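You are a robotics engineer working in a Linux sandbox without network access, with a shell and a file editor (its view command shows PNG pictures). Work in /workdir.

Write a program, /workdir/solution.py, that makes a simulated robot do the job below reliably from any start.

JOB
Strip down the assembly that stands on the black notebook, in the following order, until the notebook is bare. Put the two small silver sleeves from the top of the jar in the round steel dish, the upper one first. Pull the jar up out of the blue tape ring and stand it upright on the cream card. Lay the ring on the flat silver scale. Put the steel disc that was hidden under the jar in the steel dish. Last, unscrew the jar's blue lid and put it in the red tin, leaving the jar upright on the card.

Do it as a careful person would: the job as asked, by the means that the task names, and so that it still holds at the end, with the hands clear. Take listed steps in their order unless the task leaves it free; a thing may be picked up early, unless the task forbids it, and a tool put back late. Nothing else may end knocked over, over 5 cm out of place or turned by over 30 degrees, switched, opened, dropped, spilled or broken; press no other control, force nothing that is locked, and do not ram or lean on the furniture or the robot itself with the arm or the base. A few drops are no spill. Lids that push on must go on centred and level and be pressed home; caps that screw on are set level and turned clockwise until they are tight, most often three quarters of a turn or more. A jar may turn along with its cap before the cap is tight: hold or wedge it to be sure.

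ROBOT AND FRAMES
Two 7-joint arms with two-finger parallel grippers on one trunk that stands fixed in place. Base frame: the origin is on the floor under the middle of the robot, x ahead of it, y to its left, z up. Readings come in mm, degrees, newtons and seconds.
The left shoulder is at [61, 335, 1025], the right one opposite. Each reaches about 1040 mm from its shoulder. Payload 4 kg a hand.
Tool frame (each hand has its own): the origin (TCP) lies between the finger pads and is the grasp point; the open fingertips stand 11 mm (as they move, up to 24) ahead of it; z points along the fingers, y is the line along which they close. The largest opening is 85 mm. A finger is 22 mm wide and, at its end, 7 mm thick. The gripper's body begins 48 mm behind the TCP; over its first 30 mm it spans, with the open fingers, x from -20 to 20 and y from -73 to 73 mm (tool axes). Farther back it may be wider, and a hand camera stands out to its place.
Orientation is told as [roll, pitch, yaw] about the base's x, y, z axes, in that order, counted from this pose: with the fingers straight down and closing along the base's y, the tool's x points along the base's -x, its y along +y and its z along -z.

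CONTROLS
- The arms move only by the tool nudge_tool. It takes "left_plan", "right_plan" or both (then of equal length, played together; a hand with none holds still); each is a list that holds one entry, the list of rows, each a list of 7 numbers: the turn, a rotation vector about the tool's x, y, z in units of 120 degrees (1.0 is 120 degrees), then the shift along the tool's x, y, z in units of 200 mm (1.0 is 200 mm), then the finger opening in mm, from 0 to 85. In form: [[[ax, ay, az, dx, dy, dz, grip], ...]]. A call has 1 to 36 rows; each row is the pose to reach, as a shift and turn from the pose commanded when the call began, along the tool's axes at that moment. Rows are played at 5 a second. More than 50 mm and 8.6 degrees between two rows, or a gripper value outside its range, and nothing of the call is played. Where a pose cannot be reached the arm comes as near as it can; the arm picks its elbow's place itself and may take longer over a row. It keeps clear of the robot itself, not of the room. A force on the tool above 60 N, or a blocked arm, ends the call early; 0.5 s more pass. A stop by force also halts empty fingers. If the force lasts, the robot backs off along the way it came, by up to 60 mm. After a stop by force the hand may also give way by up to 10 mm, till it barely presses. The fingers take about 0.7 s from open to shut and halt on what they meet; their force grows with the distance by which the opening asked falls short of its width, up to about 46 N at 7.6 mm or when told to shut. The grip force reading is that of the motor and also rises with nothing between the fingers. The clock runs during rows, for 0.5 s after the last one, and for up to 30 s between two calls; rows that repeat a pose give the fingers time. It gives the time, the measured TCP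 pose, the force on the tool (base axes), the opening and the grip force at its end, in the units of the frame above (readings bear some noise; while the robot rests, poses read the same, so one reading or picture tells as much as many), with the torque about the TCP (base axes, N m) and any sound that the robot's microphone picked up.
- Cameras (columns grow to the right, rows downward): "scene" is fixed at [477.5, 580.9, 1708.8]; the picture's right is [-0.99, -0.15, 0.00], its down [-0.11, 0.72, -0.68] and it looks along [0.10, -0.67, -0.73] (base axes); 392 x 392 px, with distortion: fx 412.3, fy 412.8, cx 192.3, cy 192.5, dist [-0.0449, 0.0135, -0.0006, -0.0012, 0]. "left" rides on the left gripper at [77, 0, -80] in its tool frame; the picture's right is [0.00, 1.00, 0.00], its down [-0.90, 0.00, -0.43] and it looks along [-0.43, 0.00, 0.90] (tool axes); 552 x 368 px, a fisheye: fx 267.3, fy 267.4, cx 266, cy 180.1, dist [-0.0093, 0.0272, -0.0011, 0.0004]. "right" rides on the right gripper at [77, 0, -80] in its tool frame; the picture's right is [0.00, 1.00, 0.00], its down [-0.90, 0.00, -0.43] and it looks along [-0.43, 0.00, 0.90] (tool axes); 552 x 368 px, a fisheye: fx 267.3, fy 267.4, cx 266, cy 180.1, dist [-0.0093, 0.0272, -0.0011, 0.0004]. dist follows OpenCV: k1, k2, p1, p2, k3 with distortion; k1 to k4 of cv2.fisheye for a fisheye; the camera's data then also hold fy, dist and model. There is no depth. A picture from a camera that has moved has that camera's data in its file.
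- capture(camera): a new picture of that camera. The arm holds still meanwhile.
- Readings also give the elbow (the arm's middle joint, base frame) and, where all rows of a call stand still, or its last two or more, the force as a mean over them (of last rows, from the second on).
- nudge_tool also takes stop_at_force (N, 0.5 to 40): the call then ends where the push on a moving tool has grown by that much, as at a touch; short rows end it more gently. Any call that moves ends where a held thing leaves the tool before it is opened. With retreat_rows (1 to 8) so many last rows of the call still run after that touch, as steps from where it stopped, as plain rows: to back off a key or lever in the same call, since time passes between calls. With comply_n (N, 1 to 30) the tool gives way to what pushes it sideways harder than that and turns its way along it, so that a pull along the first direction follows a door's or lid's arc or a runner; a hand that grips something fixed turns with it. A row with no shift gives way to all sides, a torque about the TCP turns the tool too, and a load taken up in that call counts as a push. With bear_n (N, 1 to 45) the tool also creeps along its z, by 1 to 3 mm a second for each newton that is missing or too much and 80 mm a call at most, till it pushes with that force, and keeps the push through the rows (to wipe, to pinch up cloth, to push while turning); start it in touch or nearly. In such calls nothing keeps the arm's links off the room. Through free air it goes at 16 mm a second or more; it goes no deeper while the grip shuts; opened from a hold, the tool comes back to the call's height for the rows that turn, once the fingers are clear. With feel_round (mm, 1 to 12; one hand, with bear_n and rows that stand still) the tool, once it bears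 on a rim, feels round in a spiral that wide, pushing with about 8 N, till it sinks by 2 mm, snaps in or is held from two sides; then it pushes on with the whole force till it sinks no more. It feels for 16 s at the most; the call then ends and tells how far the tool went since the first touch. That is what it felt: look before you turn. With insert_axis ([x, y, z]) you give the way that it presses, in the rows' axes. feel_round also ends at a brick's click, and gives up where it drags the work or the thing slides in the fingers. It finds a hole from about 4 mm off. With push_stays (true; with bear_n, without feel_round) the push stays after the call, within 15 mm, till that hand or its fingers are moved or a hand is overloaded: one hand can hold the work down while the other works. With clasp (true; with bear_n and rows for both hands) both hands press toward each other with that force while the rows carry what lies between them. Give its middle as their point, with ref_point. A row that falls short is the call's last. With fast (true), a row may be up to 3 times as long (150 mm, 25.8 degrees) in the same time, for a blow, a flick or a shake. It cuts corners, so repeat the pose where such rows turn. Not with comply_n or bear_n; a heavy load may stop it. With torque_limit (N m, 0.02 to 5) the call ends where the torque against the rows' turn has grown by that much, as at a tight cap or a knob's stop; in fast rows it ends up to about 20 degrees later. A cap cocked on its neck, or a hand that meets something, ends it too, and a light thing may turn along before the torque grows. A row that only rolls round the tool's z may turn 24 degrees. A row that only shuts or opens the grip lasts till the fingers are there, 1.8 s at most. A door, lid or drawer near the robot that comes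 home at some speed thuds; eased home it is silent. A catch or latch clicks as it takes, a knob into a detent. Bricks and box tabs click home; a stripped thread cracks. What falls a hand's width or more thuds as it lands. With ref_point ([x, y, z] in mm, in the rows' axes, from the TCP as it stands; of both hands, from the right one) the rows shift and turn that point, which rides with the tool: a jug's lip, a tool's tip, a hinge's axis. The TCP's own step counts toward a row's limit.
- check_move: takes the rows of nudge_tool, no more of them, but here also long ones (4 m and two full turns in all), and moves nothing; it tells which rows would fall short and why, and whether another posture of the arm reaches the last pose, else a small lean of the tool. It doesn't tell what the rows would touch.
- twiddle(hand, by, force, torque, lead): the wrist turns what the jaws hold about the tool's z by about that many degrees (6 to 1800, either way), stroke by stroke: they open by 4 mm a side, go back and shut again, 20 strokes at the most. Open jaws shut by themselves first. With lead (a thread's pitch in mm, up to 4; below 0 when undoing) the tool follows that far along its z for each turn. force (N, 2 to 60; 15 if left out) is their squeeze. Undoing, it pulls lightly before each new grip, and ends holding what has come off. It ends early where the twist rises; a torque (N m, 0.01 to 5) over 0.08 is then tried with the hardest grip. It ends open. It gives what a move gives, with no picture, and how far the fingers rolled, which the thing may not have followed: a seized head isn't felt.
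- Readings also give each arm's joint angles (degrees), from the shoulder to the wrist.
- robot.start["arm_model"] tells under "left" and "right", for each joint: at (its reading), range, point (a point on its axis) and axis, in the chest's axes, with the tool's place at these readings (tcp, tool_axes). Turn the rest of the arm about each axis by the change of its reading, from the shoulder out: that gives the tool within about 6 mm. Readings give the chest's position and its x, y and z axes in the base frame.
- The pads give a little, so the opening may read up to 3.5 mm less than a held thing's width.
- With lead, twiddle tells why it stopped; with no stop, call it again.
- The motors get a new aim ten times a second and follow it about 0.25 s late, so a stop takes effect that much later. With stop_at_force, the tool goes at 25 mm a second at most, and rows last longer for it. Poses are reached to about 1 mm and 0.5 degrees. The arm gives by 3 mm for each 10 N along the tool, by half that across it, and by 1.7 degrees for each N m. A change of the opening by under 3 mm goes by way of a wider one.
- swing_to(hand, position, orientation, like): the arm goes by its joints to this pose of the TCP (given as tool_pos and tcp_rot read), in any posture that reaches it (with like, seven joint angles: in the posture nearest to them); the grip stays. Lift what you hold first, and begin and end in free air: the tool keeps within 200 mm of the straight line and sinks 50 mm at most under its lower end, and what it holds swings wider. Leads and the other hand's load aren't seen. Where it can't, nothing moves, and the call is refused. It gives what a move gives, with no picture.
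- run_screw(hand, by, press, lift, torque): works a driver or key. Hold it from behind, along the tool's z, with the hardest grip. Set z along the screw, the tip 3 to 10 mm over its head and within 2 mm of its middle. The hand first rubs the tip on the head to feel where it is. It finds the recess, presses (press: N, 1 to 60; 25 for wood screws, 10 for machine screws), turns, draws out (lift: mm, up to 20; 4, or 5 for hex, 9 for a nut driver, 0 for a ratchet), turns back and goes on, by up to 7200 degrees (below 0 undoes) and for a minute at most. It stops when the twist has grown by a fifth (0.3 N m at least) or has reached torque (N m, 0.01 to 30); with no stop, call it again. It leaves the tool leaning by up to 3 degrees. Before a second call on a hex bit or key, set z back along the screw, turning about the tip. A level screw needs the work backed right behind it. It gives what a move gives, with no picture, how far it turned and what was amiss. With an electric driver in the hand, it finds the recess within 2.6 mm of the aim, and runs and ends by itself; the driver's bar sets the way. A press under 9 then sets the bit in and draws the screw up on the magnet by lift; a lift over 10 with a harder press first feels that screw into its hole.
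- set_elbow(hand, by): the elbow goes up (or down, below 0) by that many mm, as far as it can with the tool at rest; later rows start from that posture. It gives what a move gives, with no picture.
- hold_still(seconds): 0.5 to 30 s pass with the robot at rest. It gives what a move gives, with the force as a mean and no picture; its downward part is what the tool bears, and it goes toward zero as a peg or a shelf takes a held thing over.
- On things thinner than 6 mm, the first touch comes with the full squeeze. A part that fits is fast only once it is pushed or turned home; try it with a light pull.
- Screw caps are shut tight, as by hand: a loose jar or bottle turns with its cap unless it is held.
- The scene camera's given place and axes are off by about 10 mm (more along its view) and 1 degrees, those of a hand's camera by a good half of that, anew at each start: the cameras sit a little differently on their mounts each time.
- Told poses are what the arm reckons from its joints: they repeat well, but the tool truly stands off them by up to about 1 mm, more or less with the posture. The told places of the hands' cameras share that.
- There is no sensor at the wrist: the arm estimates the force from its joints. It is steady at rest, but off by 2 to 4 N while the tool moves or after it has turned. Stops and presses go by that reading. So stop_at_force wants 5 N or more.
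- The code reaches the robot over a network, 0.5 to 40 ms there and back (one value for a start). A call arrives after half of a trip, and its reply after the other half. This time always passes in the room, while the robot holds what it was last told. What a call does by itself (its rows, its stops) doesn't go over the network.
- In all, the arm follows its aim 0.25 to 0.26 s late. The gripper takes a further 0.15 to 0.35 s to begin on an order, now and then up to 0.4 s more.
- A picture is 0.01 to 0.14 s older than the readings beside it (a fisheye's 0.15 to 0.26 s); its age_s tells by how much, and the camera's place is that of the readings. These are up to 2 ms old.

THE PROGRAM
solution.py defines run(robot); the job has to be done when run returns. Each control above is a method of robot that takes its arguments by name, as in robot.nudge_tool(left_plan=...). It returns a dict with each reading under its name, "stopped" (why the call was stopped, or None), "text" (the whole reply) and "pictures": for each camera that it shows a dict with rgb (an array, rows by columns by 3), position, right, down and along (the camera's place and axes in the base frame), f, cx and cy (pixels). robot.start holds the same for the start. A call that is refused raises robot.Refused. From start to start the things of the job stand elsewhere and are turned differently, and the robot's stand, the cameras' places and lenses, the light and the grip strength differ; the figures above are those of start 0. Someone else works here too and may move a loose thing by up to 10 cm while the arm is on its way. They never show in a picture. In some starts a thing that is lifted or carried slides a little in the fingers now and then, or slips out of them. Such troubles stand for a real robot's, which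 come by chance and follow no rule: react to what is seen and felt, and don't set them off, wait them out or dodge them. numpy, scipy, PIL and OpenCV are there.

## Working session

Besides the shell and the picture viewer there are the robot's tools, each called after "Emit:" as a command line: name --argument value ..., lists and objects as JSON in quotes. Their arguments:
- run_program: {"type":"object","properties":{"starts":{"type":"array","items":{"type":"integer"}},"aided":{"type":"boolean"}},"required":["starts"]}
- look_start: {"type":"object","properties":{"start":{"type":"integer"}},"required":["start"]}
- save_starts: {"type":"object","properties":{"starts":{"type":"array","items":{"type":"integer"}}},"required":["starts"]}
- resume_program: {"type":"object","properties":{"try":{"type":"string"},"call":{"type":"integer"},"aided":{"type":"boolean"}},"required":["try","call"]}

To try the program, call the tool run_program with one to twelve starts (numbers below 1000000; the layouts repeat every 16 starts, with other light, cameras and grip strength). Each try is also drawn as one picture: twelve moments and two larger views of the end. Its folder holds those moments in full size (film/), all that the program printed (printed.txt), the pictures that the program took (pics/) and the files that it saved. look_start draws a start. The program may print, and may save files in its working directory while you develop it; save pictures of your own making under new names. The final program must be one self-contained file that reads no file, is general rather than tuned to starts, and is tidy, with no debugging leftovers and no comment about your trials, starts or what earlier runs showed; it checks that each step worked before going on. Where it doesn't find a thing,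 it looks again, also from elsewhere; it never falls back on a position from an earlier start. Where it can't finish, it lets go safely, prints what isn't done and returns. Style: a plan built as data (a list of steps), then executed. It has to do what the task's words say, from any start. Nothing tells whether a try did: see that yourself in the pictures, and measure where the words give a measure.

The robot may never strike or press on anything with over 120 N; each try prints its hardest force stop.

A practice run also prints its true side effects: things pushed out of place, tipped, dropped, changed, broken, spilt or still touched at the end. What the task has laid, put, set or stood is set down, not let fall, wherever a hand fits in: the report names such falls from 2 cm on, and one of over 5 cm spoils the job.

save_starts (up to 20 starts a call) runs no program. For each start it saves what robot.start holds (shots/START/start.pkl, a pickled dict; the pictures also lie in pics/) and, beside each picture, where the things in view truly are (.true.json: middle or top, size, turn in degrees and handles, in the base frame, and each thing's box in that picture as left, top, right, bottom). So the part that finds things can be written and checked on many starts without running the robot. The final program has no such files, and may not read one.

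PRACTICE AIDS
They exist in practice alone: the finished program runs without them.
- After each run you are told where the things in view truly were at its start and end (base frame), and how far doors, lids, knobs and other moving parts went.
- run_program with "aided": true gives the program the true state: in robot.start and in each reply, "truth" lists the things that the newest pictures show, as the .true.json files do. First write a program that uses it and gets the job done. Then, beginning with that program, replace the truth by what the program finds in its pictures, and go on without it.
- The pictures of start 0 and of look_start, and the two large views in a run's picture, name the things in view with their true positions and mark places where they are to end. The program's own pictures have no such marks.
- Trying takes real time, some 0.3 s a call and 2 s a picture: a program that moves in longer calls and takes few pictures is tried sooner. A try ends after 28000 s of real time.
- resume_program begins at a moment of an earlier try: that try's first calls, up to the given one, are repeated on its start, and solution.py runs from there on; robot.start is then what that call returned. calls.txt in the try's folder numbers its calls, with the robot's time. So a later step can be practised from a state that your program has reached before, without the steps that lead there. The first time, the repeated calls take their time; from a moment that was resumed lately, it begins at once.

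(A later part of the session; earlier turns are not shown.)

```bash
cd /workdir && cat src/c_view.py src/d_hand.py
```

```text
# ------------------------------------------------------------------------------------------ seeing

class View:
    """A hand camera's picture, in which outlines are sought on level planes."""
    FAINT = 2.5             # slope of an edge that counts half, in grey levels a pixel
    LEAST_SEEN = 0.6        # an outline of which less is in sight counts for less

    def __init__(self, picture, mount, hidden):
        self.lens, self.rgb = picture, picture["rgb"].astype(np.float32)
        self.remount(mount)
        v, u = np.indices(self.rgb.shape[:2])
        self.clear = np.pad(np.hypot(u - picture["cx"], v - picture["cy"])[3:-3, 3:-3] < 0.52 * u.shape[1], 3)
        self.clear = self.clear.astype(np.uint8)
        self.clear = self.masked(hidden)
        colours = self.rgb[self.clear > 0]
        self.white = np.median(colours[colours.min(1) >= np.percentile(colours.min(1), 55)], axis=0)

    def remount(self, mount):
        """Correct the camera's told place by a shift and a turn in its own axes."""
        told = np.column_stack([self.lens[name] for name in ("right", "down", "along")])
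        self.origin = self.lens["position"] + told @ mount[:3]
        self.axes = told @ Rotation.from_rotvec(mount[3:], degrees=True).as_matrix()

    def masked(self, bodies):
        clear = self.clear.copy()
        for body in bodies:
            cv2.fillConvexPoly(clear, cv2.convexHull(self.pixels(body).round().astype(np.int32)), 0)
        return clear

    def past(self, bodies):
        """The same view, leaving out what these bodies hide."""
        view = copy(self)
        view.clear = self.masked(bodies)
        return view

    def since(self, earlier):
        """The same view, leaving out what has not changed since an earlier picture from the same pose."""
        now, then = (cv2.GaussianBlur(view.rgb, (0, 0), 1) - cv2.GaussianBlur(view.rgb, (0, 0), 8) for view in (self, earlier))
        play = np.ones((5, 5), np.uint8)
        excess = np.maximum(now - cv2.dilate(then, play), cv2.erode(then, play) - now).mean(2).clip(0)
        view = copy(self)
        view.clear = self.clear & cv2.dilate((cv2.blur(excess, (9, 9)) > 2.5).astype(np.uint8), play, iterations=5)
        return view

    def pixels(self, points):
        lens, q = self.lens, (points - self.origin) @ self.axes
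        side = np.hypot(q[..., 0], q[..., 1]) + 1e-9
        angle = np.minimum(np.arctan2(side, q[..., 2]), 1.6)
        bent = angle * np.polyval([*lens["dist"][::-1], 1.0], angle ** 2) / side
        return (q[..., :2] * bent[..., None] * [lens["f"], lens["fy"]] + [lens["cx"], lens["cy"]]).astype(np.float32)

    def sample(self, points):
        """The colours at a sheet of points, and which of the points are in sight."""
        uv = self.pixels(points)
        return (cv2.remap(self.rgb, uv, None, cv2.INTER_CUBIC, borderMode=cv2.BORDER_REPLICATE),
                cv2.remap(self.clear, uv, None, cv2.INTER_NEAREST) > 0)

    def grain(self, point):
        return np.linalg.norm(point - self.origin) / self.lens["f"]

    def tint(self, points, percentile=50):
        """The colour along some points, as parts of the bench's colour."""
        colours, seen = self.sample(points[None])
        return np.percentile(colours[seen], percentile, axis=0) / self.white if seen.any() else np.zeros(3)

    def search(self, outline, near, span):
        """The likeliest places, turns and scores of an outline on the level of near, within span of it."""
        cell = 1.15 * self.grain((at(self.origin, near[2]) + near) / 2)
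        cell = cell if outline.round else max(cell, outline.size / 45)
        slant = (near - self.origin)[:2] / (self.origin - near)[2]
        half = int(outline.extent(slant) / cell) + 2
        nx, ny = (int(s / cell) + half + 1 for s in np.broadcast_to(span, 2))
        grid = np.stack(np.mgrid[-nx:nx + 1, -ny:ny + 1], -1) * cell + near[:2]
        image, seen = self.sample(lifted(grid, near[2]))
        if not seen[half:-half, half:-half].any():
            return
        image = cv2.GaussianBlur(image, (0, 0), 0.8)
        gx, gy = (cv2.Sobel(image, cv2.CV_32F, *order, scale=1 / 8) for order in ((0, 1), (1, 0)))
        if outline.shade:
            a, b = gx.mean(2) * outline.shade, gy.mean(2) * outline.shade
            weight = seen / np.sqrt(a * a + b * b + self.FAINT ** 2)
        else:
            a, b = (gx * gx - gy * gy).mean(2), (2 * gx * gy).mean(2)
            weight = seen / ((gx * gx + gy * gy).mean(2) + self.FAINT ** 2)
        fields = [field.astype(np.float32) for field in (a * weight, b * weight, seen)]
        scores = []
        for points, normals in (outline.posed(yaw, slant) for yaw in outline.yaws):
            (i, j), (u, v) = (points / cell + half).round().astype(int).T, normals.T
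            sums = []
            for field, part in zip(fields, (u, v, 1.0) if outline.shade else (u * u - v * v, 2 * u * v, 1.0)):
                kernel = np.zeros((2 * half + 1, 2 * half + 1), np.float32)
                np.add.at(kernel, (i, j), part / len(i))
                sums.append(cv2.filter2D(field, -1, kernel)[half:-half, half:-half])
            scores.append((sums[0] + sums[1]) / np.maximum(sums[2], self.LEAST_SEEN))
        best, turn, grid = np.max(scores, 0), np.argmax(scores, 0), grid[half:-half, half:-half]
        for _ in range(5):
            peak = np.unravel_index(best.argmax(), best.shape)
            if best[peak] < 0.2:
                break
            yield at(grid[peak], near[2]), outline.yaws[turn[peak]], float(best[peak])
            best[np.linalg.norm(grid - grid[peak], axis=-1) < max(0.3 * outline.size, 5)] = -1

    def tiles(self, outline, near, span):
        """The same for any span: tile by tile, where the outline's look changes within it."""
        span = np.broadcast_to(span, 2)
        counts = np.maximum(np.ceil(span / outline.reach), 1).astype(int)
        for index in np.ndindex(*counts):
            yield from self.search(outline, near + at((2 * np.array(index) + 1 - counts) * span / counts, 0), span / counts)

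    def slopes(self, outline, top, yaw, swell, steps):
        """How the picture changes across and along an outline at some steps off it, and what of it is in sight."""
        points, normals = spun(outline.points, yaw), spun(outline.normals, yaw)
        probes, cell = top[:2] + points[:, None] + normals[:, None] * (steps + swell)[:, None], self.grain(top)
        across, along = normals[:, None] * cell, spun(normals, 90)[:, None] * cell
        patch = [[self.sample(lifted(probes + i * across + j * along, top[2])) for j in (-1, 0, 1)] for i in (-1, 0, 1)]
        colours, seen = (np.array([[probe[k] for probe in row] for row in patch]) for k in (0, 1))
        return (colours[2] - colours[0]).mean(0) / 2, (colours[:, 2] - colours[:, 0]).mean(0) / 2, seen.all((0, 1, 3))

    def refine(self, outline, top, yaw):
        """Fit an outline to the nearby edges: its place, its turn and its excess size."""
        cell, swell = self.grain(top), 0.0
        for reach in (3.5, 2.5, 2.0) if outline.round else (6.0, 3.0, 2.0):
            steps = np.arange(-reach, reach + 0.01, 0.25) * cell
            slope, _, seen = self.slopes(outline, top, yaw, swell, steps)
            slope = slope.mean(2) * outline.shade if outline.shade else np.sqrt((slope ** 2).mean(2))
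            peak = slope.argmax(1)
            trust = seen * (peak > 0) * (peak < len(steps) - 1) * np.clip(slope.max(1) / self.FAINT - 0.5, 0, 1)
            lever = (spun(outline.points, 90) * outline.normals).sum(1)
            model = np.column_stack([spun(outline.normals, yaw), np.radians(lever), np.ones(len(lever))])
            prior, change = np.diag([0.05, 0.05, 0.01, 1.0]), np.zeros(4)
            for width in (reach, 1.0, 0.6, 0.4, 0.4):
                weight = trust / (1 + ((steps[peak] - model @ change) / (width * cell)) ** 2)
                change = np.linalg.solve(model.T @ (model * weight[:, None]) + prior,
                                         model.T @ (weight * steps[peak]) - prior[3] * swell)
            top, yaw, swell = top + at(change, 0), yaw + change[2], swell + change[3]
        return top, yaw, swell

    def rate(self, outline, top, yaw, swell):
        """How well edges run along an outline, on the whole and on its worst side, up to 1."""
        across, along, seen = self.slopes(outline, top, yaw, swell, np.array([-0.75, 0, 0.75]) * self.grain(top))
        if outline.shade:
            across = np.maximum(across * outline.shade, 0)
        across, along = (across ** 2).mean(2), (along ** 2).mean(2)
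        hits = (((across - 3 * along) / (across + 3 * along + self.FAINT ** 2)).max(1).clip(0) * seen).reshape(4, -1).sum(1)
        shown = seen.reshape(4, -1).sum(1)
        whole = hits.sum() / max(shown.sum(), self.LEAST_SEEN * len(seen))
        return (2 * whole + min((hit / count for hit, count in zip(hits, shown) if count > 12), default=0.0)) / 3

    def find(self, kind, near, span, least=GOOD):
        """The sightings of a kind of thing whose top is on the level of near, the best first."""
        found = []
        for top, yaw, quality in self.tiles(kind.outline, near, span):
            swell = 0.0
            if not kind.lying:
                top, yaw, swell = self.refine(kind.outline, top, yaw)
                quality = (quality + 2 * self.rate(kind.outline, top, yaw, swell)) / 3
            if quality < least or abs(swell) > 2 + 0.02 * kind.outline.size:
                continue
            if kind.floor:
                floor = self.refine(kind.floor, top - UP * kind.hollow, 0.0)
                top = at(floor[0], top[2]) if gap(floor[0], top) < 3.5 and self.rate(kind.floor, *floor) > 0.3 else top
            place = Place(kind, top, yaw, quality, self, (top - self.origin) @ self.axes)
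            if kind.looks(self.tint(place.edge(kind.inset)), self.tint(place.edge(0.18), 15), self.tint(place.edge(1.2))):
                found.append(place)
        return sorted(found, key=lambda place: -place.quality)

    def sweep(self, kind, level, least=GOOD):
        """The sightings on a level anywhere on the part of the bench that lies before the camera."""
        return self.find(kind, at((670, self.origin[1]), level), (230, 380), least)


def fit_mount(views, tracks):
    """The camera's mount that makes the sightings of each landmark meet, and how far they still miss."""
    def misses(mount):
        for view in views:
            view.remount(mount)
        parts = [mount[:3] / 6, mount[3:] / 0.6]
        for track in tracks:
            points = np.array([place.revised().top[:2] for place in track])
            blur = np.array([0.3 + place.ray @ place.ray / (place.view.origin[2] - place.top[2]) / 600 for place in track])
            parts.append(((points - np.average(points, 0, blur ** -2)) / blur[:, None]).ravel())
        return np.concatenate(parts)

    mount = least_squares(misses, np.zeros(6), loss="soft_l1").x
    return mount, float(np.median(np.abs(misses(mount)[6:])))


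def agreed(sightings, tolerance):
    """The sighting that other pictures bear out best, if they do."""
    def support(place):
        close = sorted((other for other in sightings if gap(other.top, place.top) < tolerance), key=lambda other: other.quality)
        return sum({other.view: other.quality for other in close}.values())

    best = max(sightings, key=lambda place: support(place) + place.quality, default=None)
    return best if best and support(best) > 1.0 else None


# ------------------------------------------------------------------------------------------ moving

@dataclass(frozen=True)
class Load:
    """A thing in the fingers."""
    name: str
    source: Place
    grasp: Pose
    body: np.ndarray        # in tool axes


class Hand:
    """One arm with its gripper and camera."""

    def __init__(self, robot, side):
        self.robot, self.side, self.reply = robot, side, robot.start
        self.sign = 1 if side == "left" else -1
        model = robot.start["arm_model"][side]
        joints = np.array(model["point"])
        self.shoulder = np.array(robot.start["chest position"]) + joints[1]
        self.upper, self.fore = np.linalg.norm(joints[3] - joints[1]), np.linalg.norm(joints[5] - joints[3])
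        self.length = np.linalg.norm(model["tcp"] - joints[5])
        self.aim = self.measured()
        self.pose = Pose(self.aim[0], -self.sign * (-self.sign * bearing(self.aim[1][:, 0]) % 360), 0)
        self.rest = Pose([600, 400 * self.sign, 1150], 0, 27)
        self.opening, self.load, self.mount, self.view = OPEN, None, np.zeros(6), None
        self.lookouts = {}      # the view from each pose of the survey

    @property
    def width(self):
        return self.reply[f"{self.side}_grip_width"]

    def measured(self):
        turn = Rotation.from_euler("xyz", self.reply[f"{self.side}_tcp_rot"], degrees=True).as_matrix()
        return np.array(self.reply[f"{self.side}_tool_pos"], float), turn @ np.diag([-1.0, 1.0, -1.0])

    def radial(self, point):
        return bearing(point - self.shoulder)

    def facing(self, heading, point):
        """The same heading, counted from the arm's own direction to the point."""
        return self.radial(point) + (heading - self.radial(point) + 180) % 360 - 180

    def reaches(self, pose):
        """Whether the arm is long enough and the wrist bends far enough for the pose."""
        wrist = pose.p - self.length * pose.axes[:, 2] - self.shoulder
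        span = np.linalg.norm(wrist)
        if not 270 < span < self.upper + self.fore - 12 or abs(pose.heading - self.radial(pose.p)) > 135:
            return False
        dip = np.arcsin(wrist[2] / span) - np.arccos((span ** 2 + self.fore ** 2 - self.upper ** 2) / (2 * span * self.fore))
        forearm = way(bearing(wrist)) * np.cos(dip) + UP * np.sin(dip)
        return forearm @ pose.axes[:, 2] > np.cos(np.radians(110))

    def within_reach(self, pose):
        """The pose, drawn toward the shoulder as far as is needed to reach it."""
        nearer = (pose + -way(self.radial(pose.p)) * back for back in range(0, 300, 10))
        return next(filter(self.reaches, nearer), pose)

    def parts(self, opening):
        return finger_parts(opening) + ([self.load.body] if self.load else [])

    def play(self, poses, **options):
        """Run one call of rows and tell whether the hand arrived."""
        origin, frame = self.aim
        rows = [[*(Rotation.from_matrix(frame.T @ pose.axes).as_rotvec(degrees=True) / 120).tolist(),
                 *(frame.T @ (pose.p - origin) / 200).tolist(), float(self.opening)] for pose in poses]
        self.reply = self.robot.nudge_tool(**{f"{self.side}_plan": [rows]}, **options)
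        (p, axes), last = self.measured(), poses[-1]
        off = Rotation.from_matrix(last.axes.T @ axes).as_rotvec()
        arrived = not self.reply["stopped"] and np.linalg.norm(p - last.p) < 6 and np.linalg.norm(off) < 0.06
        if arrived:
            # A little of the reading goes into the aim, so that rounding does not add up.
            self.aim = last.p + (p - last.p) / 4, last.axes @ Rotation.from_rotvec(off / 4).as_matrix()
            self.pose = last
        else:
            near = min([self.pose, *poses], key=lambda q: np.linalg.norm(q.p - p) + 100 * np.linalg.norm(q.axes - axes))
            self.aim, self.pose = (p, axes), Pose(p, near.heading, near.tilt)
        if self.load and not arrived:
            self.reply = {**self.robot.hold_still(seconds=0.7), "stopped": self.reply["stopped"]}
        if self.load and not self.holds():
            raise Trouble(f"the {self.load.name} slipped out of the fingers")
        return arrived

    def holds(self):
        return self.width > 0.6 * self.load.source.kind.grip.width

    def go(self, *stops, step=35.0, **options):
        poses = [self.pose]
        for stop in stops:
            poses += poses[-1].line_to(stop, step, 7.5)
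        return all(self.play(poses[i:i + 36], **options) for i in range(1, len(poses), 36))

    def move(self, *stops, **options):
        if not self.go(*stops, **options):
            raise Trouble(f"the {self.side} hand did not get through ({self.reply['stopped'] or 'out of reach'})")

    def feel(self, pose, step=5.0, force=8):
        """Go toward a pose until the hand touches something, and tell how much of the way is left."""
        self.go(pose, step=step, stop_at_force=force)
        return np.linalg.norm(self.pose.p - pose.p)

    def fingers(self, opening):
        self.opening = opening
        self.play([self.pose] * 2)
        return self.width

    def squeeze(self, width):
        self.fingers(0)
        self.confirm(width)

    def confirm(self, width):
        if abs(self.width - width) > 4:
            raise Trouble(f"the {self.side} hand closed to {self.width:.0f} mm, not {width:.0f} mm")

    def hold(self, name, place):
        self.load = Load(name, place, self.pose, (place.body() - self.pose.p) @ self.pose.axes)

    def look(self):
        self.reply = self.robot.hold_still(seconds=0.5)
        picture = self.robot.capture(camera=self.side)["pictures"][self.side]
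        p, axes = self.measured()
        self.view = View(picture, self.mount, [p + part @ axes.T for part in self.parts(self.width)])
        return self.view
```

```bash
cd /workdir && sed -n 1,280p src/e_job.py
```

```text
# ------------------------------------------------------------------------------------------ the job

LOOKOUTS = ((600, 150, 1150), (570, 280, 1130), (600, 420, 1130), (630, 520, 1130), (660, 140, 1130), (520, 430, 1160))
ORBIT = ((0, 25, 80), (-50, 30, 0), (0, 38, 0), (50, 30, 0), (0, 18, 0), (0, 25, -80))     # turn, tilt, sidestep
CLEARANCE = 14.0            # kept above things on the way
NOOK = 26.8                 # a sleeve at the dish's wall stands this far from the middle
NOOK_ANGLE = 54.0           # between two sleeves side by side at the wall
DISC_SHIFT = 11.5           # the disc lies this far from the dish's middle, away from the sleeves
PAN_SHIFT = 18.0            # the scale's pan lies this far behind its middle


def cheapest(options):
    """The choice of least cost among (cost, choice) pairs, with its cost."""
    return min(options, key=lambda option: option[0])


class Job:
    def __init__(self, robot):
        self.robot, self.bench = robot, Bench()
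        self.hands = Hand(robot, "left"), Hand(robot, "right")

    # Postures and ways

    def strain(self, hand, poses, opening, *without):
        """How far the hand would stick into things, or out of the free room, at these poses."""
        if not all(map(hand.reaches, poses)):
            return np.inf
        shape = np.vstack([HAND_BODY, *finger_parts(opening)])
        points = np.vstack([pose.carry(shape) for pose in poses])
        return max(points[:, 0].max() - self.bench.room(), 0) + self.bench.lift_needed(points, 3, *without)

    def posture(self, hand, kind, top, heading, tilt, firmness, *without):
        """The best pose that grips a thing at this top, near the given heading, with its cost."""
        def cost(pose):
            above = pose.moved(up=max(kind.grip.depth, 30) + CLEARANCE)
            if not hand.reaches(above.moved(back=-8)):
                return np.inf
            return firmness * abs(pose.heading - heading) + 2 * self.strain(hand, [pose, above], kind.grip.wide, *without)

        return cheapest((cost(pose), pose) for pose in (kind.grasp(top, heading + turn, tilt) for turn in range(-90, 91, 15)))

    def vantage(self, hand, point, distance=165.0, heading=None):
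        """A pose from which the camera looks at a point."""
        heading = hand.radial(point) if heading is None else heading
        poses = [aimed(LENS + SIGHT * distance, point, heading, tilt) for tilt in range(25, 56, 5)]
        return hand.within_reach(min(poses, key=lambda pose: pose.tilt + 2 * self.strain(hand, [pose], OPEN)))

    def travel(self, hand, goal, opening=None):
        """Go to a pose, or as near above it as is clear, along a low way that clears all things."""
        hand.opening = opening or hand.opening
        shape = np.vstack([HAND_BODY, *hand.parts(max(hand.width, hand.opening))])
        start = hand.pose.moved(up=min(goal.p[2] - hand.pose.p[2], 0)) if hand.load else hand.pose
        line = [start, *start.line_to(goal, 30, 7.4)]
        heights = [pose.p[2] + self.bench.lift_needed(pose.carry(shape), CLEARANCE) for pose in line]
        raised = zip([*line, goal], [*maximum_filter1d(heights, 3), heights[-1]])
        hand.move(*(pose.moved(up=height - pose.p[2]) for pose, height in raised))

    def park(self, hand):
        if hand.pose.p.tolist() != hand.rest.p.tolist():
            self.travel(hand, hand.rest, OPEN)

    def hand_for(self, goal):
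        """The hand on the goal's side of the notebook; the other one gets out of its way."""
        hand, other = self.hands if self.bench[goal].top[1] > self.bench["notebook"].top[1] else self.hands[::-1]
        self.park(other)
        return hand

    # Finding things

    def unfold(self):
        for hand in self.hands:
            hand.move(Pose([430, 300 * hand.sign, 1180], -90 * hand.sign, 0), hand.rest)

    def scout(self, names, find, tolerance, rounds):
        """Take pictures from some lookouts, and from more until several agree on each of the things."""
        sightings = {name: [] for name in names}
        for done, (x, y, z) in enumerate(LOOKOUTS, 1):
            for hand in self.hands:
                lookout = x, y * hand.sign, z
                self.travel(hand, Pose(lookout, 0, 27))
                hand.lookouts[lookout] = hand.look()
                for name in names:
                    sightings[name] += find(hand.view, name)
            places = {name: agreed(sightings[name], tolerance) for name in names}
            if done >= rounds and all(places.values()):
                return self.bench.update(places)
        raise Trouble("cannot find the " + ", ".join(name for name in names if not places[name]))

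    def find_assembly(self):
        """Find the ring. The cameras' heights are not known well yet, so it is sought on three levels."""
        level = BENCH + KINDS["notebook"].height + KINDS["ring"].height

        def find(view, name):
            return [place for error in (-17, 0, 17) for place in view.sweep(KINDS[name], level + error, least=0.42)]

        self.scout(["ring"], find, tolerance=50, rounds=1)
        self.stack_up(at(self.bench["ring"].top, level))

    def stack_up(self, top):
        """Note the ring with this top, and the things that stand on each other inside it."""
        self.bench["ring"] = Place(KINDS["ring"], top)
        level = self.bench["ring"].base
        for name in STACK:
            level += KINDS[name].height
            self.bench[name] = Place(KINDS[name], at(top, level))

    def calibrate(self):
        """Find the assembly, and learn from pictures taken round it how each camera sits on its mount."""
        self.find_assembly()
        for hand, other in (self.hands[::-1], self.hands):
            self.park(other)
            middle, views = self.bench["jar"].top, []
            for turn, tilt, sidestep in ORBIT:
                pose = aimed(LENS + SIGHT * 210 + [0, sidestep * hand.sign, 0], middle, hand.radial(middle) + turn, tilt)
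                self.travel(hand, hand.within_reach(pose))
                views.append(hand.look())
            for names in (["upper sleeve"], ["upper sleeve", "ring"]):
                tracks = [[found for view in views for found in view.find(place.kind, place.top, 50, least=0.5)[:1]]
                          for place in map(self.bench.get, names)]
                hand.mount, miss = fit_mount(views, tracks) if min(map(len, tracks)) > 3 else (np.zeros(6), np.inf)
            if miss > 0.6:
                raise Trouble(f"the {hand.side} camera's pictures of the assembly do not agree")
            self.stack_up(np.median([place.revised().top for place in tracks[1]], axis=0))

    def find_goals(self):
        def find(view, name):
            found = view.sweep(KINDS[name], BENCH + KINDS[name].height)
            return [place for place in found if (gap(place.top, self.bench["ring"].top) < 70) == (name == "notebook")]

        self.scout(FURNISHINGS, find, tolerance=12, rounds=3)

    def borne(self, name, kind, find):
        """What a search finds of a thing on the levels that may bear it."""
        levels = {BENCH, *(round(place.surface) for place in self.bench.others(name))}
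        return [place for level in levels for place in find(level + kind.height) if self.bench.admits(name, place)]

    def sight(self, view, name):
        """The thing in this picture, in the neighbourhood where it is believed to be."""
        believed, found = self.bench[name], []

        def merit(place):
            return place.quality - min(gap(place.top, believed.top), 30) / 200

        if not believed.kind.hollow:
            view = view.past([self.bench[other].body() for other in self.bench.contents(name)])
        for kind in believed.kind.forms:
            if not kind.lying:
                near = at(believed.top, believed.base + kind.height)
                found += view.find(kind, near, 12, kind.least) + view.find(kind, near, 130)
            elif self.bench.stacked(believed.top) == [name]:
                found += self.borne(name, kind, lambda level: view.find(kind, at(believed.top, level), 35, kind.least))
        twins = self.bench.twins(name)
        found = [place for place in found if all(np.linalg.norm(place.top - twin.top) > 14 for twin in twins)]
        return max(found, key=merit, default=None)

    def seek(self, hand, name, lookout):
        """The sightings of a thing from a lookout, the likeliest first."""
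        believed = self.bench[name]
        self.travel(hand, Pose(lookout, 0, hand.pose.tilt if hand.load else 27), None if hand.load else OPEN)
        view = hand.look().past([twin.body() for twin in self.bench.twins(name)])
        found = [] if believed.lost or believed.kind.lying else view.sweep(believed.kind, believed.top[2])
        for kind in () if name in FURNISHINGS else believed.kind.forms:
            changes = view.since(hand.lookouts[lookout])
            found += self.borne(name, kind, lambda level: changes.sweep(kind, level, FAIR))
            found += [] if kind.lying else self.borne(name, kind, lambda level: view.sweep(kind, level))
        return sorted(found, key=lambda place: gap(place.top, believed.top) / 2000 - place.quality)

    def leads(self, hand, name):
        """The places where a thing may be: where it was, and then where it shows from one lookout or another."""
        believed = self.bench[name]
        tried = [] if believed.lost else [believed]
        yield from tried
        beside = believed.top[1] - (2 * hand.load.source.kind.grip.aside if hand.load else 0)
        for lookout in sorted(hand.lookouts, key=lambda lookout: abs(lookout[1] - beside)):
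            fresh = (place for place in self.seek(hand, name, lookout)
                     if all(np.linalg.norm(place.top - other.top) > 8 for other in tried))
            for place in islice(fresh, 2):
                tried.append(place)
                yield place

    def follow(self, hand, name, stand):
        """Look at a thing from close by until it shows where it is believed to be, and tell whether it did."""
        for _ in range(TRIES):
            believed = self.bench[name]
            self.travel(hand, stand() if stand else self.vantage(hand, believed.top), None if hand.load else OPEN)
            if not (found := self.sight(hand.look(), name)):
                break
            self.bench.shift(name, found)
            if gap(found.top, believed.top) < 12:
                return True
        return False

    def locate(self, hand, name, stand=None):
        """Make sure where a thing is, following it if it has moved."""
        before = Bench(self.bench)
        for lead in self.leads(hand, name):
            self.bench.shift(name, lead)
            if self.follow(hand, name, stand):
                return
            self.bench.update(before)
        raise Trouble(f"cannot find the {name}")

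    def arrived(self, name, goal):
        if name not in self.bench.contents(goal):
            return False
        kind = self.bench[goal].kind
        return kind.hollow > 0 or gap(self.bench[name].top, self.spot(name, goal)) < kind.outline.half.min() / 3

    def check(self, hand, name, goal):
        """See that a thing is in or on its goal."""
        distance = max(165, 2.0 * self.bench[goal].kind.outline.size)
        self.locate(hand, goal, lambda: self.vantage(hand, self.bench[name].top, distance))
        for other in [other for other in self.bench.contents(goal) if other != name] + [name]:
            if found := self.sight(hand.view, other):
                self.bench[other] = found
            elif other == name:
                self.locate(hand, name)
        if not self.arrived(name, goal):
            raise Trouble(f"the {name} is not in its place")

    # Taking things and putting them down

    def crowding(self, name, goal):
        """The heading from what else lies in the goal toward the goal's middle, if anything does."""
        tops = [self.bench[other].top for other in self.bench.contents(goal) if other != name]
        return bearing(self.bench[goal].top - np.mean(tops, 0)) if tops else None

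    def spot(self, name, goal):
        """The point on the goal's surface where a thing is to stand."""
        place, away = self.bench[goal], self.crowding(name, goal)
        point = at(place.top, place.surface)
        if goal == "scale":
            return point + way((place.yaw + 90) % 180 - 90) * PAN_SHIFT
        return point + way(away) * DISC_SHIFT if name == "disc" and away is not None else point

    def landing(self, hand, name, kind, goal, tilt):
        """The pose that sets a thing down on its goal, with its cost."""
        top, away = self.spot(name, goal) + UP * kind.height, self.crowding(name, goal)
        heading, firmness = (hand.radial(top), 0.5) if away is None else (hand.facing(away, top), 3.0)
        return self.posture(hand, kind, top, heading, tilt, firmness, name, goal, *self.bench.contents(goal))

    def grasp_for(self, hand, name, place, goal, heading=None):
        """The grasp of least tilt with which the hand can both take a thing and set it down."""
        kind, radial = place.kind, hand.radial(place.top)
        if heading is not None:
            headings, firmness = [heading], 100.0
        elif kind.outline.round:
            headings, firmness = [radial], 0.5
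        else:
            headings, firmness = radial + (place.yaw - radial) % 90 - np.array([0, 90, -90, 180]), 1.5
        options = []
        for tilt in np.arange(kind.grip.tilt, 46, 2.5):
            landing = self.landing(hand, name, kind, goal, tilt)[0]
            for heading in headings:
                cost, pose = self.posture(hand, kind, place.top, heading, tilt, firmness, *self.bench.stacked(place.top))
                options.append((tilt + cost + landing + abs(heading - radial) / 5, pose))
        cost, pose = cheapest(options)
        if cost == np.inf:
            raise Trouble(f"the {name} or the {goal} is out of reach")
        return pose

    def take(self, hand, name, goal):
        place = self.bench[name]
        grip, pose = place.kind.grip, self.grasp_for(hand, name, place, goal)
        self.travel(hand, pose.moved(up=grip.depth + CLEARANCE), grip.wide)
        if hand.feel(pose) > grip.depth / 3:
            raise Trouble(f"the fingers met something above the {name}")
        if hand.fingers(0) < 5 and self.bench.stacked(place.top) == [name]:
            self.bench[name] = replace(place, lost=True)
        hand.confirm(grip.width)
        hand.hold(name, self.bench.pop(name))
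        hand.move(hand.pose.moved(up=16), step=6)

    @staticmethod
    def lower(hand, pose):
        """Lower the load until it rests, and tell how far above the expected pose that was."""
        hand.feel(pose.moved(up=8), step=6, force=7)
        early = np.inf
        for _ in range(3):
            hand.feel(pose.moved(up=-20), step=1.5, force=5)
```

```bash
cd /workdir && sed -n 280,540p src/e_job.py; cat src/z_wrap.py; cat build.sh; cat dev/su.py dev/tr.sh
```

```text
            hand.feel(pose.moved(up=-20), step=1.5, force=5)
            early, before = hand.pose.p[2] - pose.p[2], early
            # A touch that comes early counts only if it comes again at the same height.
            if early < 2 or early > before - 2:
                break
        return early

    def release(self, hand, top):
        """Let the load go where it rests with this top, and draw the fingers up clear of it."""
        name, kind = hand.load.name, hand.load.source.kind
        hand.load, self.bench[name] = None, Place(kind, top)
        hand.fingers(kind.grip.loose)
        if (sunk := top[2] + 3 - hand.pose.lowest_tip(kind.grip.loose)) > 0:
            hand.move(hand.pose.moved(up=sunk), step=7)
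        else:
            # Narrowing the fingers frees them from a vessel's rim and shows that the load has left them.
            hand.opening = kind.grip.width - 10
            hand.move(*[hand.pose.moved(up=4)] * 5)
            if hand.width > kind.grip.width - 5:
                hand.fingers(kind.grip.wide)
        hand.move(hand.pose.moved(up=25), step=12)

    def put(self, hand, name, goal):
        kind, tilt = hand.load.source.kind, hand.pose.tilt

        def landing():
            cost, pose = self.landing(hand, name, kind, goal, tilt)
            if cost == np.inf:
                raise Trouble(f"the {goal} is out of reach")
            return pose

        self.locate(hand, goal, lambda: landing().moved(up=60, back=kind.grip.short))
        place, planned = self.bench[goal], landing()
        hover = place.top[2] - kind.grip.dip - planned.lowest_tip(kind.grip.width)
        for ahead, aside in ((0, 0), (3, 0), (-3, 0), (0, 3), (0, -3)):
            shift = way(planned.heading) * ahead + way(planned.heading + 90) * aside
            pose = planned + shift
            self.travel(hand, pose.moved(up=place.kind.hollow + CLEARANCE))
            early = hand.feel(pose.moved(up=hover), step=3, force=6) if hover > 0 else self.lower(hand, pose)
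            if early < min(kind.grip.depth, 15):
                return self.release(hand, self.spot(name, goal) + shift + UP * kind.height)
        raise Trouble(f"something is in the way of the {name}")

    def transfer(self, name, goal):
        """Bring a thing to its goal, unless it is there."""
        hand = self.hand_for(goal)
        if not hand.load and not self.arrived(name, goal):
            self.locate(hand, name)
            if not self.arrived(name, goal):
                self.take(hand, name, goal)
        if hand.load:
            self.put(hand, name, goal)
        self.check(hand, name, goal)

    # Making room in the dish

    def shove(self, hand, name, goal, heading):
        """The poses between which the shut fingers draw a sleeve to the wall against a heading, with their cost."""
        sleeve = self.bench[name].top
        nook = at(self.bench[goal].top, sleeve[2]) - way(heading) * NOOK
        heading, options = hand.facing(bearing(sleeve - nook), sleeve), []
        for tilt in np.arange(10, 46, 2.5):
            start, end = (aimed([-PAD, 0, tip_lead(0)], edge + way(heading) * np.tan(np.radians(tilt)) * depth - UP * depth, heading, tilt)
                          for edge, depth in ((sleeve + way(heading) * (self.bench[name].kind.outline.size + 3), 7.5), (nook + way(heading) * 9.3, 4.5)))
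            strain = self.strain(hand, [start.moved(up=35), start, end], 0, goal, *self.bench.contents(goal))
            options.append((tilt + 2 * strain, (start, end, nook)))
        return cheapest(options)

    def nook_heading(self, hand, name, goal):
        """From where a sleeve is drawn to the wall: both sleeves are to stand side by side on the near side."""
        def cost(heading):
            return self.shove(hand, name, goal, heading)[0]

        def beside(heading):
            return cheapest((cost(heading + turn), heading + turn) for turn in (-NOOK_ANGLE, NOOK_ANGLE))

        middle, sleeve, taken = self.bench[goal].top, self.bench[name].top, self.crowding(name, goal)
        if gap(sleeve, middle) > 14:
            return bearing(middle - sleeve)
        if taken is not None:
            return beside(taken)[1]
        headings = hand.radial(middle) + np.array([27, -27, 18, -18, 36, -36, 9, -9, 45, -45])
        return min(headings, key=lambda heading: 1.1 * cost(heading) + beside(heading)[0])

    def stow(self, name, goal):
        """Slide a sleeve to the dish's wall, so that the disc has room to lie flat."""
        hand = self.hand_for(goal)
        for _ in range(3):
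            if not self.arrived(name, goal):
                self.transfer(name, goal)
            cost, (start, end, nook) = self.shove(hand, name, goal, self.nook_heading(hand, name, goal))
            if gap(self.bench[name].top, self.bench[goal].top) > NOOK - 2.5 or cost == np.inf:
                return
            hand.opening = 0
            self.travel(hand, start.moved(up=35))
            if hand.feel(start, force=6) < 3:
                hand.feel(end, step=3, force=12)
                self.bench[name] = replace(self.bench[name], top=nook)
            hand.move(hand.pose.moved(back=-5), hand.pose.moved(up=32, back=-5), step=12)
            self.check(hand, name, goal)

    # Unscrewing

    def plan_strokes(self, holder, turner, jar):
        """The holder's pose round the jar, and the tilt and the headings between which the turner works."""
        options = []
        for turn in range(10, 71, 5):
            heading = holder.radial(jar.top) - holder.sign * turn
            clasp = aimed([0, 0, tip_lead(64)], at(jar.top, jar.base + 44) + way(heading) * 8, heading, 72)
            strain = self.strain(holder, [clasp, clasp + clasp.axes[:, 2] * -75], OPEN, "jar")
            for tilt in range(12, 37, 6):
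                headings = [h for h in heading + holder.sign * 180 + np.arange(-45, 46, 5)
                            if turner.reaches(aimed([0, 0, tip_lead(54)], jar.top + UP * 20, h, tilt))]
                if len(headings) > 2 and abs(heading) <= 90:
                    cost = strain + abs(turn - 40) / 3 + tilt + 3600 / (headings[-1] - headings[0])
                    options.append((cost, (clasp, tilt, headings[0], headings[-1])))
        cost, plan = cheapest(options + [(np.inf, None)])
        if cost == np.inf:
            raise Trouble("both hands cannot reach the jar")
        return plan

    def unscrew(self, name, goal):
        """Take the lid off the jar, which the other hand holds still, and keep it in the hand."""
        if self.bench[name].kind is OPEN_JAR:
            return
        turner = self.hand_for(goal)
        holder = next(hand for hand in self.hands if hand is not turner)
        self.locate(turner, name)
        jar = self.bench[name]
        clasp, tilt, first, last = self.plan_strokes(holder, turner, jar)
        behind = clasp.axes[:, 2] * -75

        def watch():
            return self.vantage(turner, self.bench[name].top, 200, first)

        self.travel(turner, watch())
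        self.travel(holder, clasp + behind, OPEN)
        try:
            self.locate(turner, name, watch)
            if gap(self.bench[name].top, jar.top) > 6 or holder.feel(clasp, step=6) > 3:
                raise Trouble("the jar is no longer where it was")
            holder.squeeze(jar.kind.grip.width)
            self.locate(turner, name, watch)
            self.twist_off(turner, name, goal, tilt, first, last)
            holder.feel(holder.pose.moved(up=-5), step=1, force=5)
        except Trouble:
            if not turner.load:
                self.withdraw(turner)
            raise
        finally:
            holder.fingers(OPEN)
            holder.move(clasp + behind, step=12)
            self.park(holder)

    def twist_off(self, hand, name, goal, tilt, first, last):
        jar, kind = self.bench[name], KINDS["lid"]

        def stroke(heading, turned):
            """The grip on the lid, which rises on its thread by 3 mm a turn."""
            return aimed([0, 0, tip_lead(kind.grip.width)], jar.top + UP * (min(turned, 480) / 120 - 10), heading, tilt)

        turned = 0.0
        self.travel(hand, stroke(first, 0).moved(up=28), kind.grip.wide)
        for target in (350, 530, 710, 890):
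            if hand.feel(stroke(first, turned)) > 3:
                raise Trouble("the fingers met something above the lid")
            while turned < target:
                hand.squeeze(kind.grip.width)
                hand.move(*(stroke(h, turned + h - first) for h in np.linspace(first, last, 14)[1:]))
                turned += last - first
                hand.fingers(kind.grip.wide)
                hand.move(*(stroke(h, turned) for h in np.linspace(last, first, 14)[1:]))
            lid = Place(kind, jar.top + UP * 4)
            hand.move(self.grasp_for(hand, name, lid, goal, first), step=10)
            hand.squeeze(kind.grip.width)
            if hand.feel(hand.pose.moved(up=14), step=2, force=6) < 1:
                self.bench[name] = Place(OPEN_JAR, at(jar.top, jar.base + OPEN_JAR.height))
                hand.hold("lid", replace(lid, top=lid.top + UP * 14))
                return hand.move(hand.pose.moved(up=15, back=15), step=8)
            hand.fingers(kind.grip.wide)
        raise Trouble("the lid does not come off")

    # Running the plan

    def withdraw(self, hand):
        """Get a hand empty and clear: what it still holds goes back where it came from."""
        load = hand.load
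        if load and hand.holds():
            self.travel(hand, load.grasp.moved(up=CLEARANCE))
            self.lower(hand, load.grasp)
            self.release(hand, load.source.top)
        elif load:
            middle, kind = hand.pose.carry(load.body).mean(0), load.source.kind
            top = at(middle, self.bench.ground(middle) + kind.height)
            hand.load, self.bench[load.name] = None, Place(kind, top, lost=True)
        elif hand.opening == 0 and hand.width > 5:
            hand.fingers(min(hand.width + 8, OPEN))
        if hand.pose.p[2] < 1080:
            hand.go(hand.within_reach(hand.pose.moved(up=60)), step=12)

    def recover(self):
        for hand in self.hands:
            for _ in range(2):
                try:
                    self.withdraw(hand)
                    break
                except (Trouble, self.robot.Refused) as trouble:
                    print(f"Could not clear the {hand.side} hand: {trouble}")

    def rest(self):
        for hand in self.hands:
            self.park(hand)

    def carry_out(self, step):
        for _ in range(TRIES):
            try:
                step.action(self, *step.things)
                return True
            except (Trouble, self.robot.Refused) as trouble:
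                print(f"While trying to {step.aim}: {trouble}")
                self.recover()
        return False


@dataclass(frozen=True)
class Step:
    aim: str
    action: Callable
    things: tuple = ()


PLAN = [
    Step("bring the hands over the bench", Job.unfold),
    Step("find the assembly", Job.calibrate),
    Step("find where its parts are to go", Job.find_goals),
    Step("put the upper sleeve in the dish", Job.transfer, ("upper sleeve", "dish")),
    Step("slide the upper sleeve aside", Job.stow, ("upper sleeve", "dish")),
    Step("put the lower sleeve in the dish", Job.transfer, ("lower sleeve", "dish")),
    Step("slide the lower sleeve aside", Job.stow, ("lower sleeve", "dish")),
    Step("stand the jar on the card", Job.transfer, ("jar", "card")),
    Step("lay the ring on the scale", Job.transfer, ("ring", "scale")),
    Step("put the disc in the dish", Job.transfer, ("disc", "dish")),
    Step("unscrew the lid", Job.unscrew, ("jar", "tin")),
    Step("put the lid in the tin", Job.transfer, ("lid", "tin")),
    Step("leave the jar upright on the card", Job.transfer, ("jar", "card")),
    Step("draw the hands back", Job.rest),
]


def run(robot):
    job = Job(robot)
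    for done, step in enumerate(PLAN):
        if not job.carry_out(step):
            job.carry_out(PLAN[-1])
            print("Not done: " + "; ".join(step.aim for step in PLAN[done:-1] or PLAN[-1:]))
            return
    print("The job is done.")


# ======== DEV WRAPPER
import pickle, time, traceback
_run = run
TR = open('trace.txt', 'w'); LOG = []; TRUTH = {}; NOW = [0.0]; STEP = ['']
TN = {'jar': 'sample jar', 'dish': 'steel dish', 'tin': 'reject tin', 'card': 'route card', 'ring': 'masking tape', 'disc': 'steel disc',
      'lid': 'jar lid', 'scale': 'parts scale', 'notebook': 'notebook', 'upper sleeve': 'aluminium spacer', 'lower sleeve': 'aluminium spacer'}
def T(*a):
    print(f'{NOW[0]:6.1f}', *a, file=TR); TR.flush()
class Spy:
    def __init__(s, r): s.r = r; s.start = r.start; s.Refused = r.Refused; s.n = 0; s.last = r.start
    def __getattr__(s, k):
        def f(**kw):
            L = getattr(s.r, k)(**kw); s.n += 1; NOW[0] = L.get('time_s', NOW[0]); s.last = L
            ex = [l for l in L['text'].split('\n') if l.strip() and not l.startswith(('left_', 'right_', 'chest', 'time_s')) and 'allow a turn' not in l and 'as much as was asked' not in l]
            if k == 'nudge_tool' and ex or k != 'nudge_tool' and L.get('stopped'): T('TEXT', s.n, k, ex, L['stopped'])
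            if k == 'capture':
                for t in L.get('truth', []):
                    if 'centre' in t and t['name'] in ('steel dish', 'reject tin', 'route card', 'parts scale', 'notebook'):
                        c = np.array(t['centre'], float)
                        if t['name'] in TRUTH and np.linalg.norm(TRUTH[t['name']] - c) > 4: T('MOVED', t['name'], TRUTH[t['name']], c)
                        TRUTH[t['name']] = c
            return L
        return f
_play = Hand.play
def play(h, poses, **o):
    ok = None
    try:
        ok = _play(h, poses, **o); return ok
    finally:
        L, s, p = h.reply, h.side, poses[-1]
        T(f"#{h.robot.n} {s[0]} n{len(poses)} {np.round(p.p,1)} h{p.heading:.0f} t{p.tilt:.0f} o{h.opening:.0f} -> {L[s+'_tool_pos']} F{L[s+'_wrist_force']} w{L[s+'_grip_width']} q{np.round(L[s+'_joint angles']).astype(int).tolist()}", '' if ok else ('touch' if L['stopped'] and 'stop_at_force' in o else 'SHORT') + ' ' + str(L['stopped'])[:90])
Hand.play = play
_look = Hand.look
def look(h):
    v = _look(h); p, axes = h.measured(); v.idx = len(LOG)
    LOG.append(dict(tag=STEP[0], side=h.side, pic=v.lens, truth=h.robot.last.get('truth', []), tcp=p, axes=axes, width=h.width, mount=h.mount,
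                    hidden=[p + part @ axes.T for part in h.parts(h.width)], load=h.load and h.load.name, call=h.robot.n, sights=[]))
    return v
Hand.look = look
def err(name, place, truth):
    n = 'jar lid' if name == 'jar' and place.kind is KINDS['jar'] else TN[name]
    c = [np.array([*t['centre'][:2], t['foot_top_z'][1]]) for t in truth if t['name'] == n]
    return min((place.top - q for q in c), key=np.linalg.norm).round(1) if c else None
_sight = Job.sight
def sight(j, view, name):
    f = _sight(j, view, name); b = j.bench[name]; e = LOG[view.idx]
    e['sights'].append((name, b.top, f and (f.top, f.yaw, f.quality)))
    T('SIGHT', view.idx, name, 'NONE' if f is None else f'{f.top.round(1)} q{f.quality:.2f} moved{gap(f.top,b.top):.1f} err{err(name,f,e["truth"])}', 'LYING' if f and f.kind is LYING_SLEEVE else '')
    return f
Job.sight = sight
_seek = Job.seek
def seek(j, hand, name, y):
    t = time.process_time(); f = _seek(j, hand, name, y); e = LOG[-1]; e['seek'] = (name, hand.lookouts[y].idx, {n: (p.top, p.yaw, p.lost) for n, p in j.bench.items()})
    T('SEEK', len(LOG) - 1, name, f'{time.process_time()-t:.1f}s', [(p.top.round().astype(int).tolist(), round(float(p.quality), 2), p.kind is LYING_SLEEVE) for p in f[:3]], 'true', [(t['centre'], t['tilt']) for t in e['truth'] if t['name'] == TN[name]]); return f
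Job.seek = seek
_fit = fit_mount
def fit_mount(views, tracks):
    m, miss = _fit(views, tracks); T('MOUNT', m.round(2), round(miss, 2), [len(t) for t in tracks]); return m, miss
_lower = Job.lower
def lower(hand, pose):
    e = _lower(hand, pose); T('LOWER', round(e, 1)); return e
Job.lower = staticmethod(lower)
_carry = Job.carry_out
def carry_out(j, step):
    STEP[0] = step.aim; T('STEP', step.aim); ok = _carry(j, step)
    if step.action is Job.find_goals and ok: T('SURVEY', {n: (p.top[:2].round().tolist(), round(float(p.quality), 2)) for n, p in j.bench.items() if n not in STACK})
    return ok
Job.carry_out = carry_out
_rec = Job.recover
def recover(j):
    import sys; T('TROUBLE', repr(sys.exc_info()[1])); _rec(j)
Job.recover = recover
DROP = @DROP@
_move = Hand.move
def move(h, *stops, **o):
    left = DROP.get(h.load.name, 0) if h.load else 0
    if left and len(stops) > 5 and h.opening == 0:
        DROP[h.load.name] -= 1
        poses = [h.pose]
        for stop in stops: poses += poses[-1].line_to(stop, o.get('step', 35), 7.5)
        k = RNG.integers(2, len(poses)); poses = poses[1:k + 6]; origin, frame = h.aim; w = min(h.width + 5, 85)
        T('DROP', h.load.name, k, poses[min(k, len(poses)) - 1].p.round())
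        rows = [[*(Rotation.from_matrix(frame.T @ p.axes).as_rotvec(degrees=True) / 120).tolist(), *(frame.T @ (p.p - origin) / 200).tolist(), float(w if i >= k - 1 else 0)] for i, p in enumerate(poses)]
        h.reply = h.robot.nudge_tool(**{f'{h.side}_plan': [rows[:36]]}); h.aim = h.measured(); h.pose = Pose(h.aim[0], poses[-1].heading, poses[-1].tilt)
        h.play([h.pose] * 3)
    _move(h, *stops, **o)
Hand.move = move
def run(robot):
    global RNG
    RNG = np.random.default_rng(int(robot.start['pictures']['left']['rgb'].sum()))
    PLAN[:] = @PLAN@
    try: _run(Spy(robot))
    except Exception: T('CRASH', traceback.format_exc()); print(traceback.format_exc()[-600:])
    finally: pickle.dump(LOG, open('log.pkl', 'wb'))
cd /workdir && cat src/[a-e]_*.py > dev/main.py
if [ "$1" = final ]; then cp dev/main.py solution.py; else cat dev/main.py src/z_wrap.py | sed "s/@DROP@/${DROP:-dict()}/; s/@PLAN@/${PLAN:-PLAN}/" > solution.py; fi
import sys,re,glob,numpy as np
for d in sorted(sum((glob.glob(f'/workdir/runs/{a}*') for a in sys.argv[1:]),[])):
    try: L=open(d+'/trace.txt').read().split('\n')
    except Exception: continue
    low=[];big=[];odd=[];lw=[];mt=[];lid=''
    for l in L:
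        m=re.search(r'SIGHT (\d+) ([a-z ]+) (\[.*?\]) q([\d.]+) moved([\d.]+) err(.*)',l)
        if m:
            n=m[2].replace(' sleeve',''); 
            if float(m[4])<0.6: low.append(f'{n}#{m[1]}:{m[4]}')
            if m[6]!='None':
                e=np.array(m[6].strip('[]').split(),float)
                if np.hypot(*e[:2])>2.2 or abs(e[2])>2: big.append(f'{n}#{m[1]}:{e.tolist()}')
            if float(m[5])>5: odd.append(f'moved {n}#{m[1]}:{m[5]}')
            if n=='lid': lid=f'lid q{m[4]} {m[6]}'
        elif 'LOWER' in l: lw.append(l.split()[-1])
        elif 'MOUNT' in l: mt.append(l.split(']',1)[1].strip())
        elif re.search('NONE|SEEK|SOUGHT|TROUBLE|SHORT|TEXT|MOVED|CRASH',l): odd.append(re.sub(r'\s+',' ',l.strip())[:230])
    print('==',d.split('/')[-1],*mt,'| lower',*lw,'|',lid)
    if low: print('   low',*low[:14])
    if big: print('   big',*big[:10])
    for o in odd[:14]: print('   ',o)
for d in "$@"; do echo "== $d"; grep -h "${P:-SIGHT\|SEEK\|SOUGHT\|MOUNT\|LOWER\|TROUBLE\|SHORT\|TEXT\|MOVED\|CRASH\|SURVEY}" $d/trace.txt | cut -c1-${W:-200}; done
```

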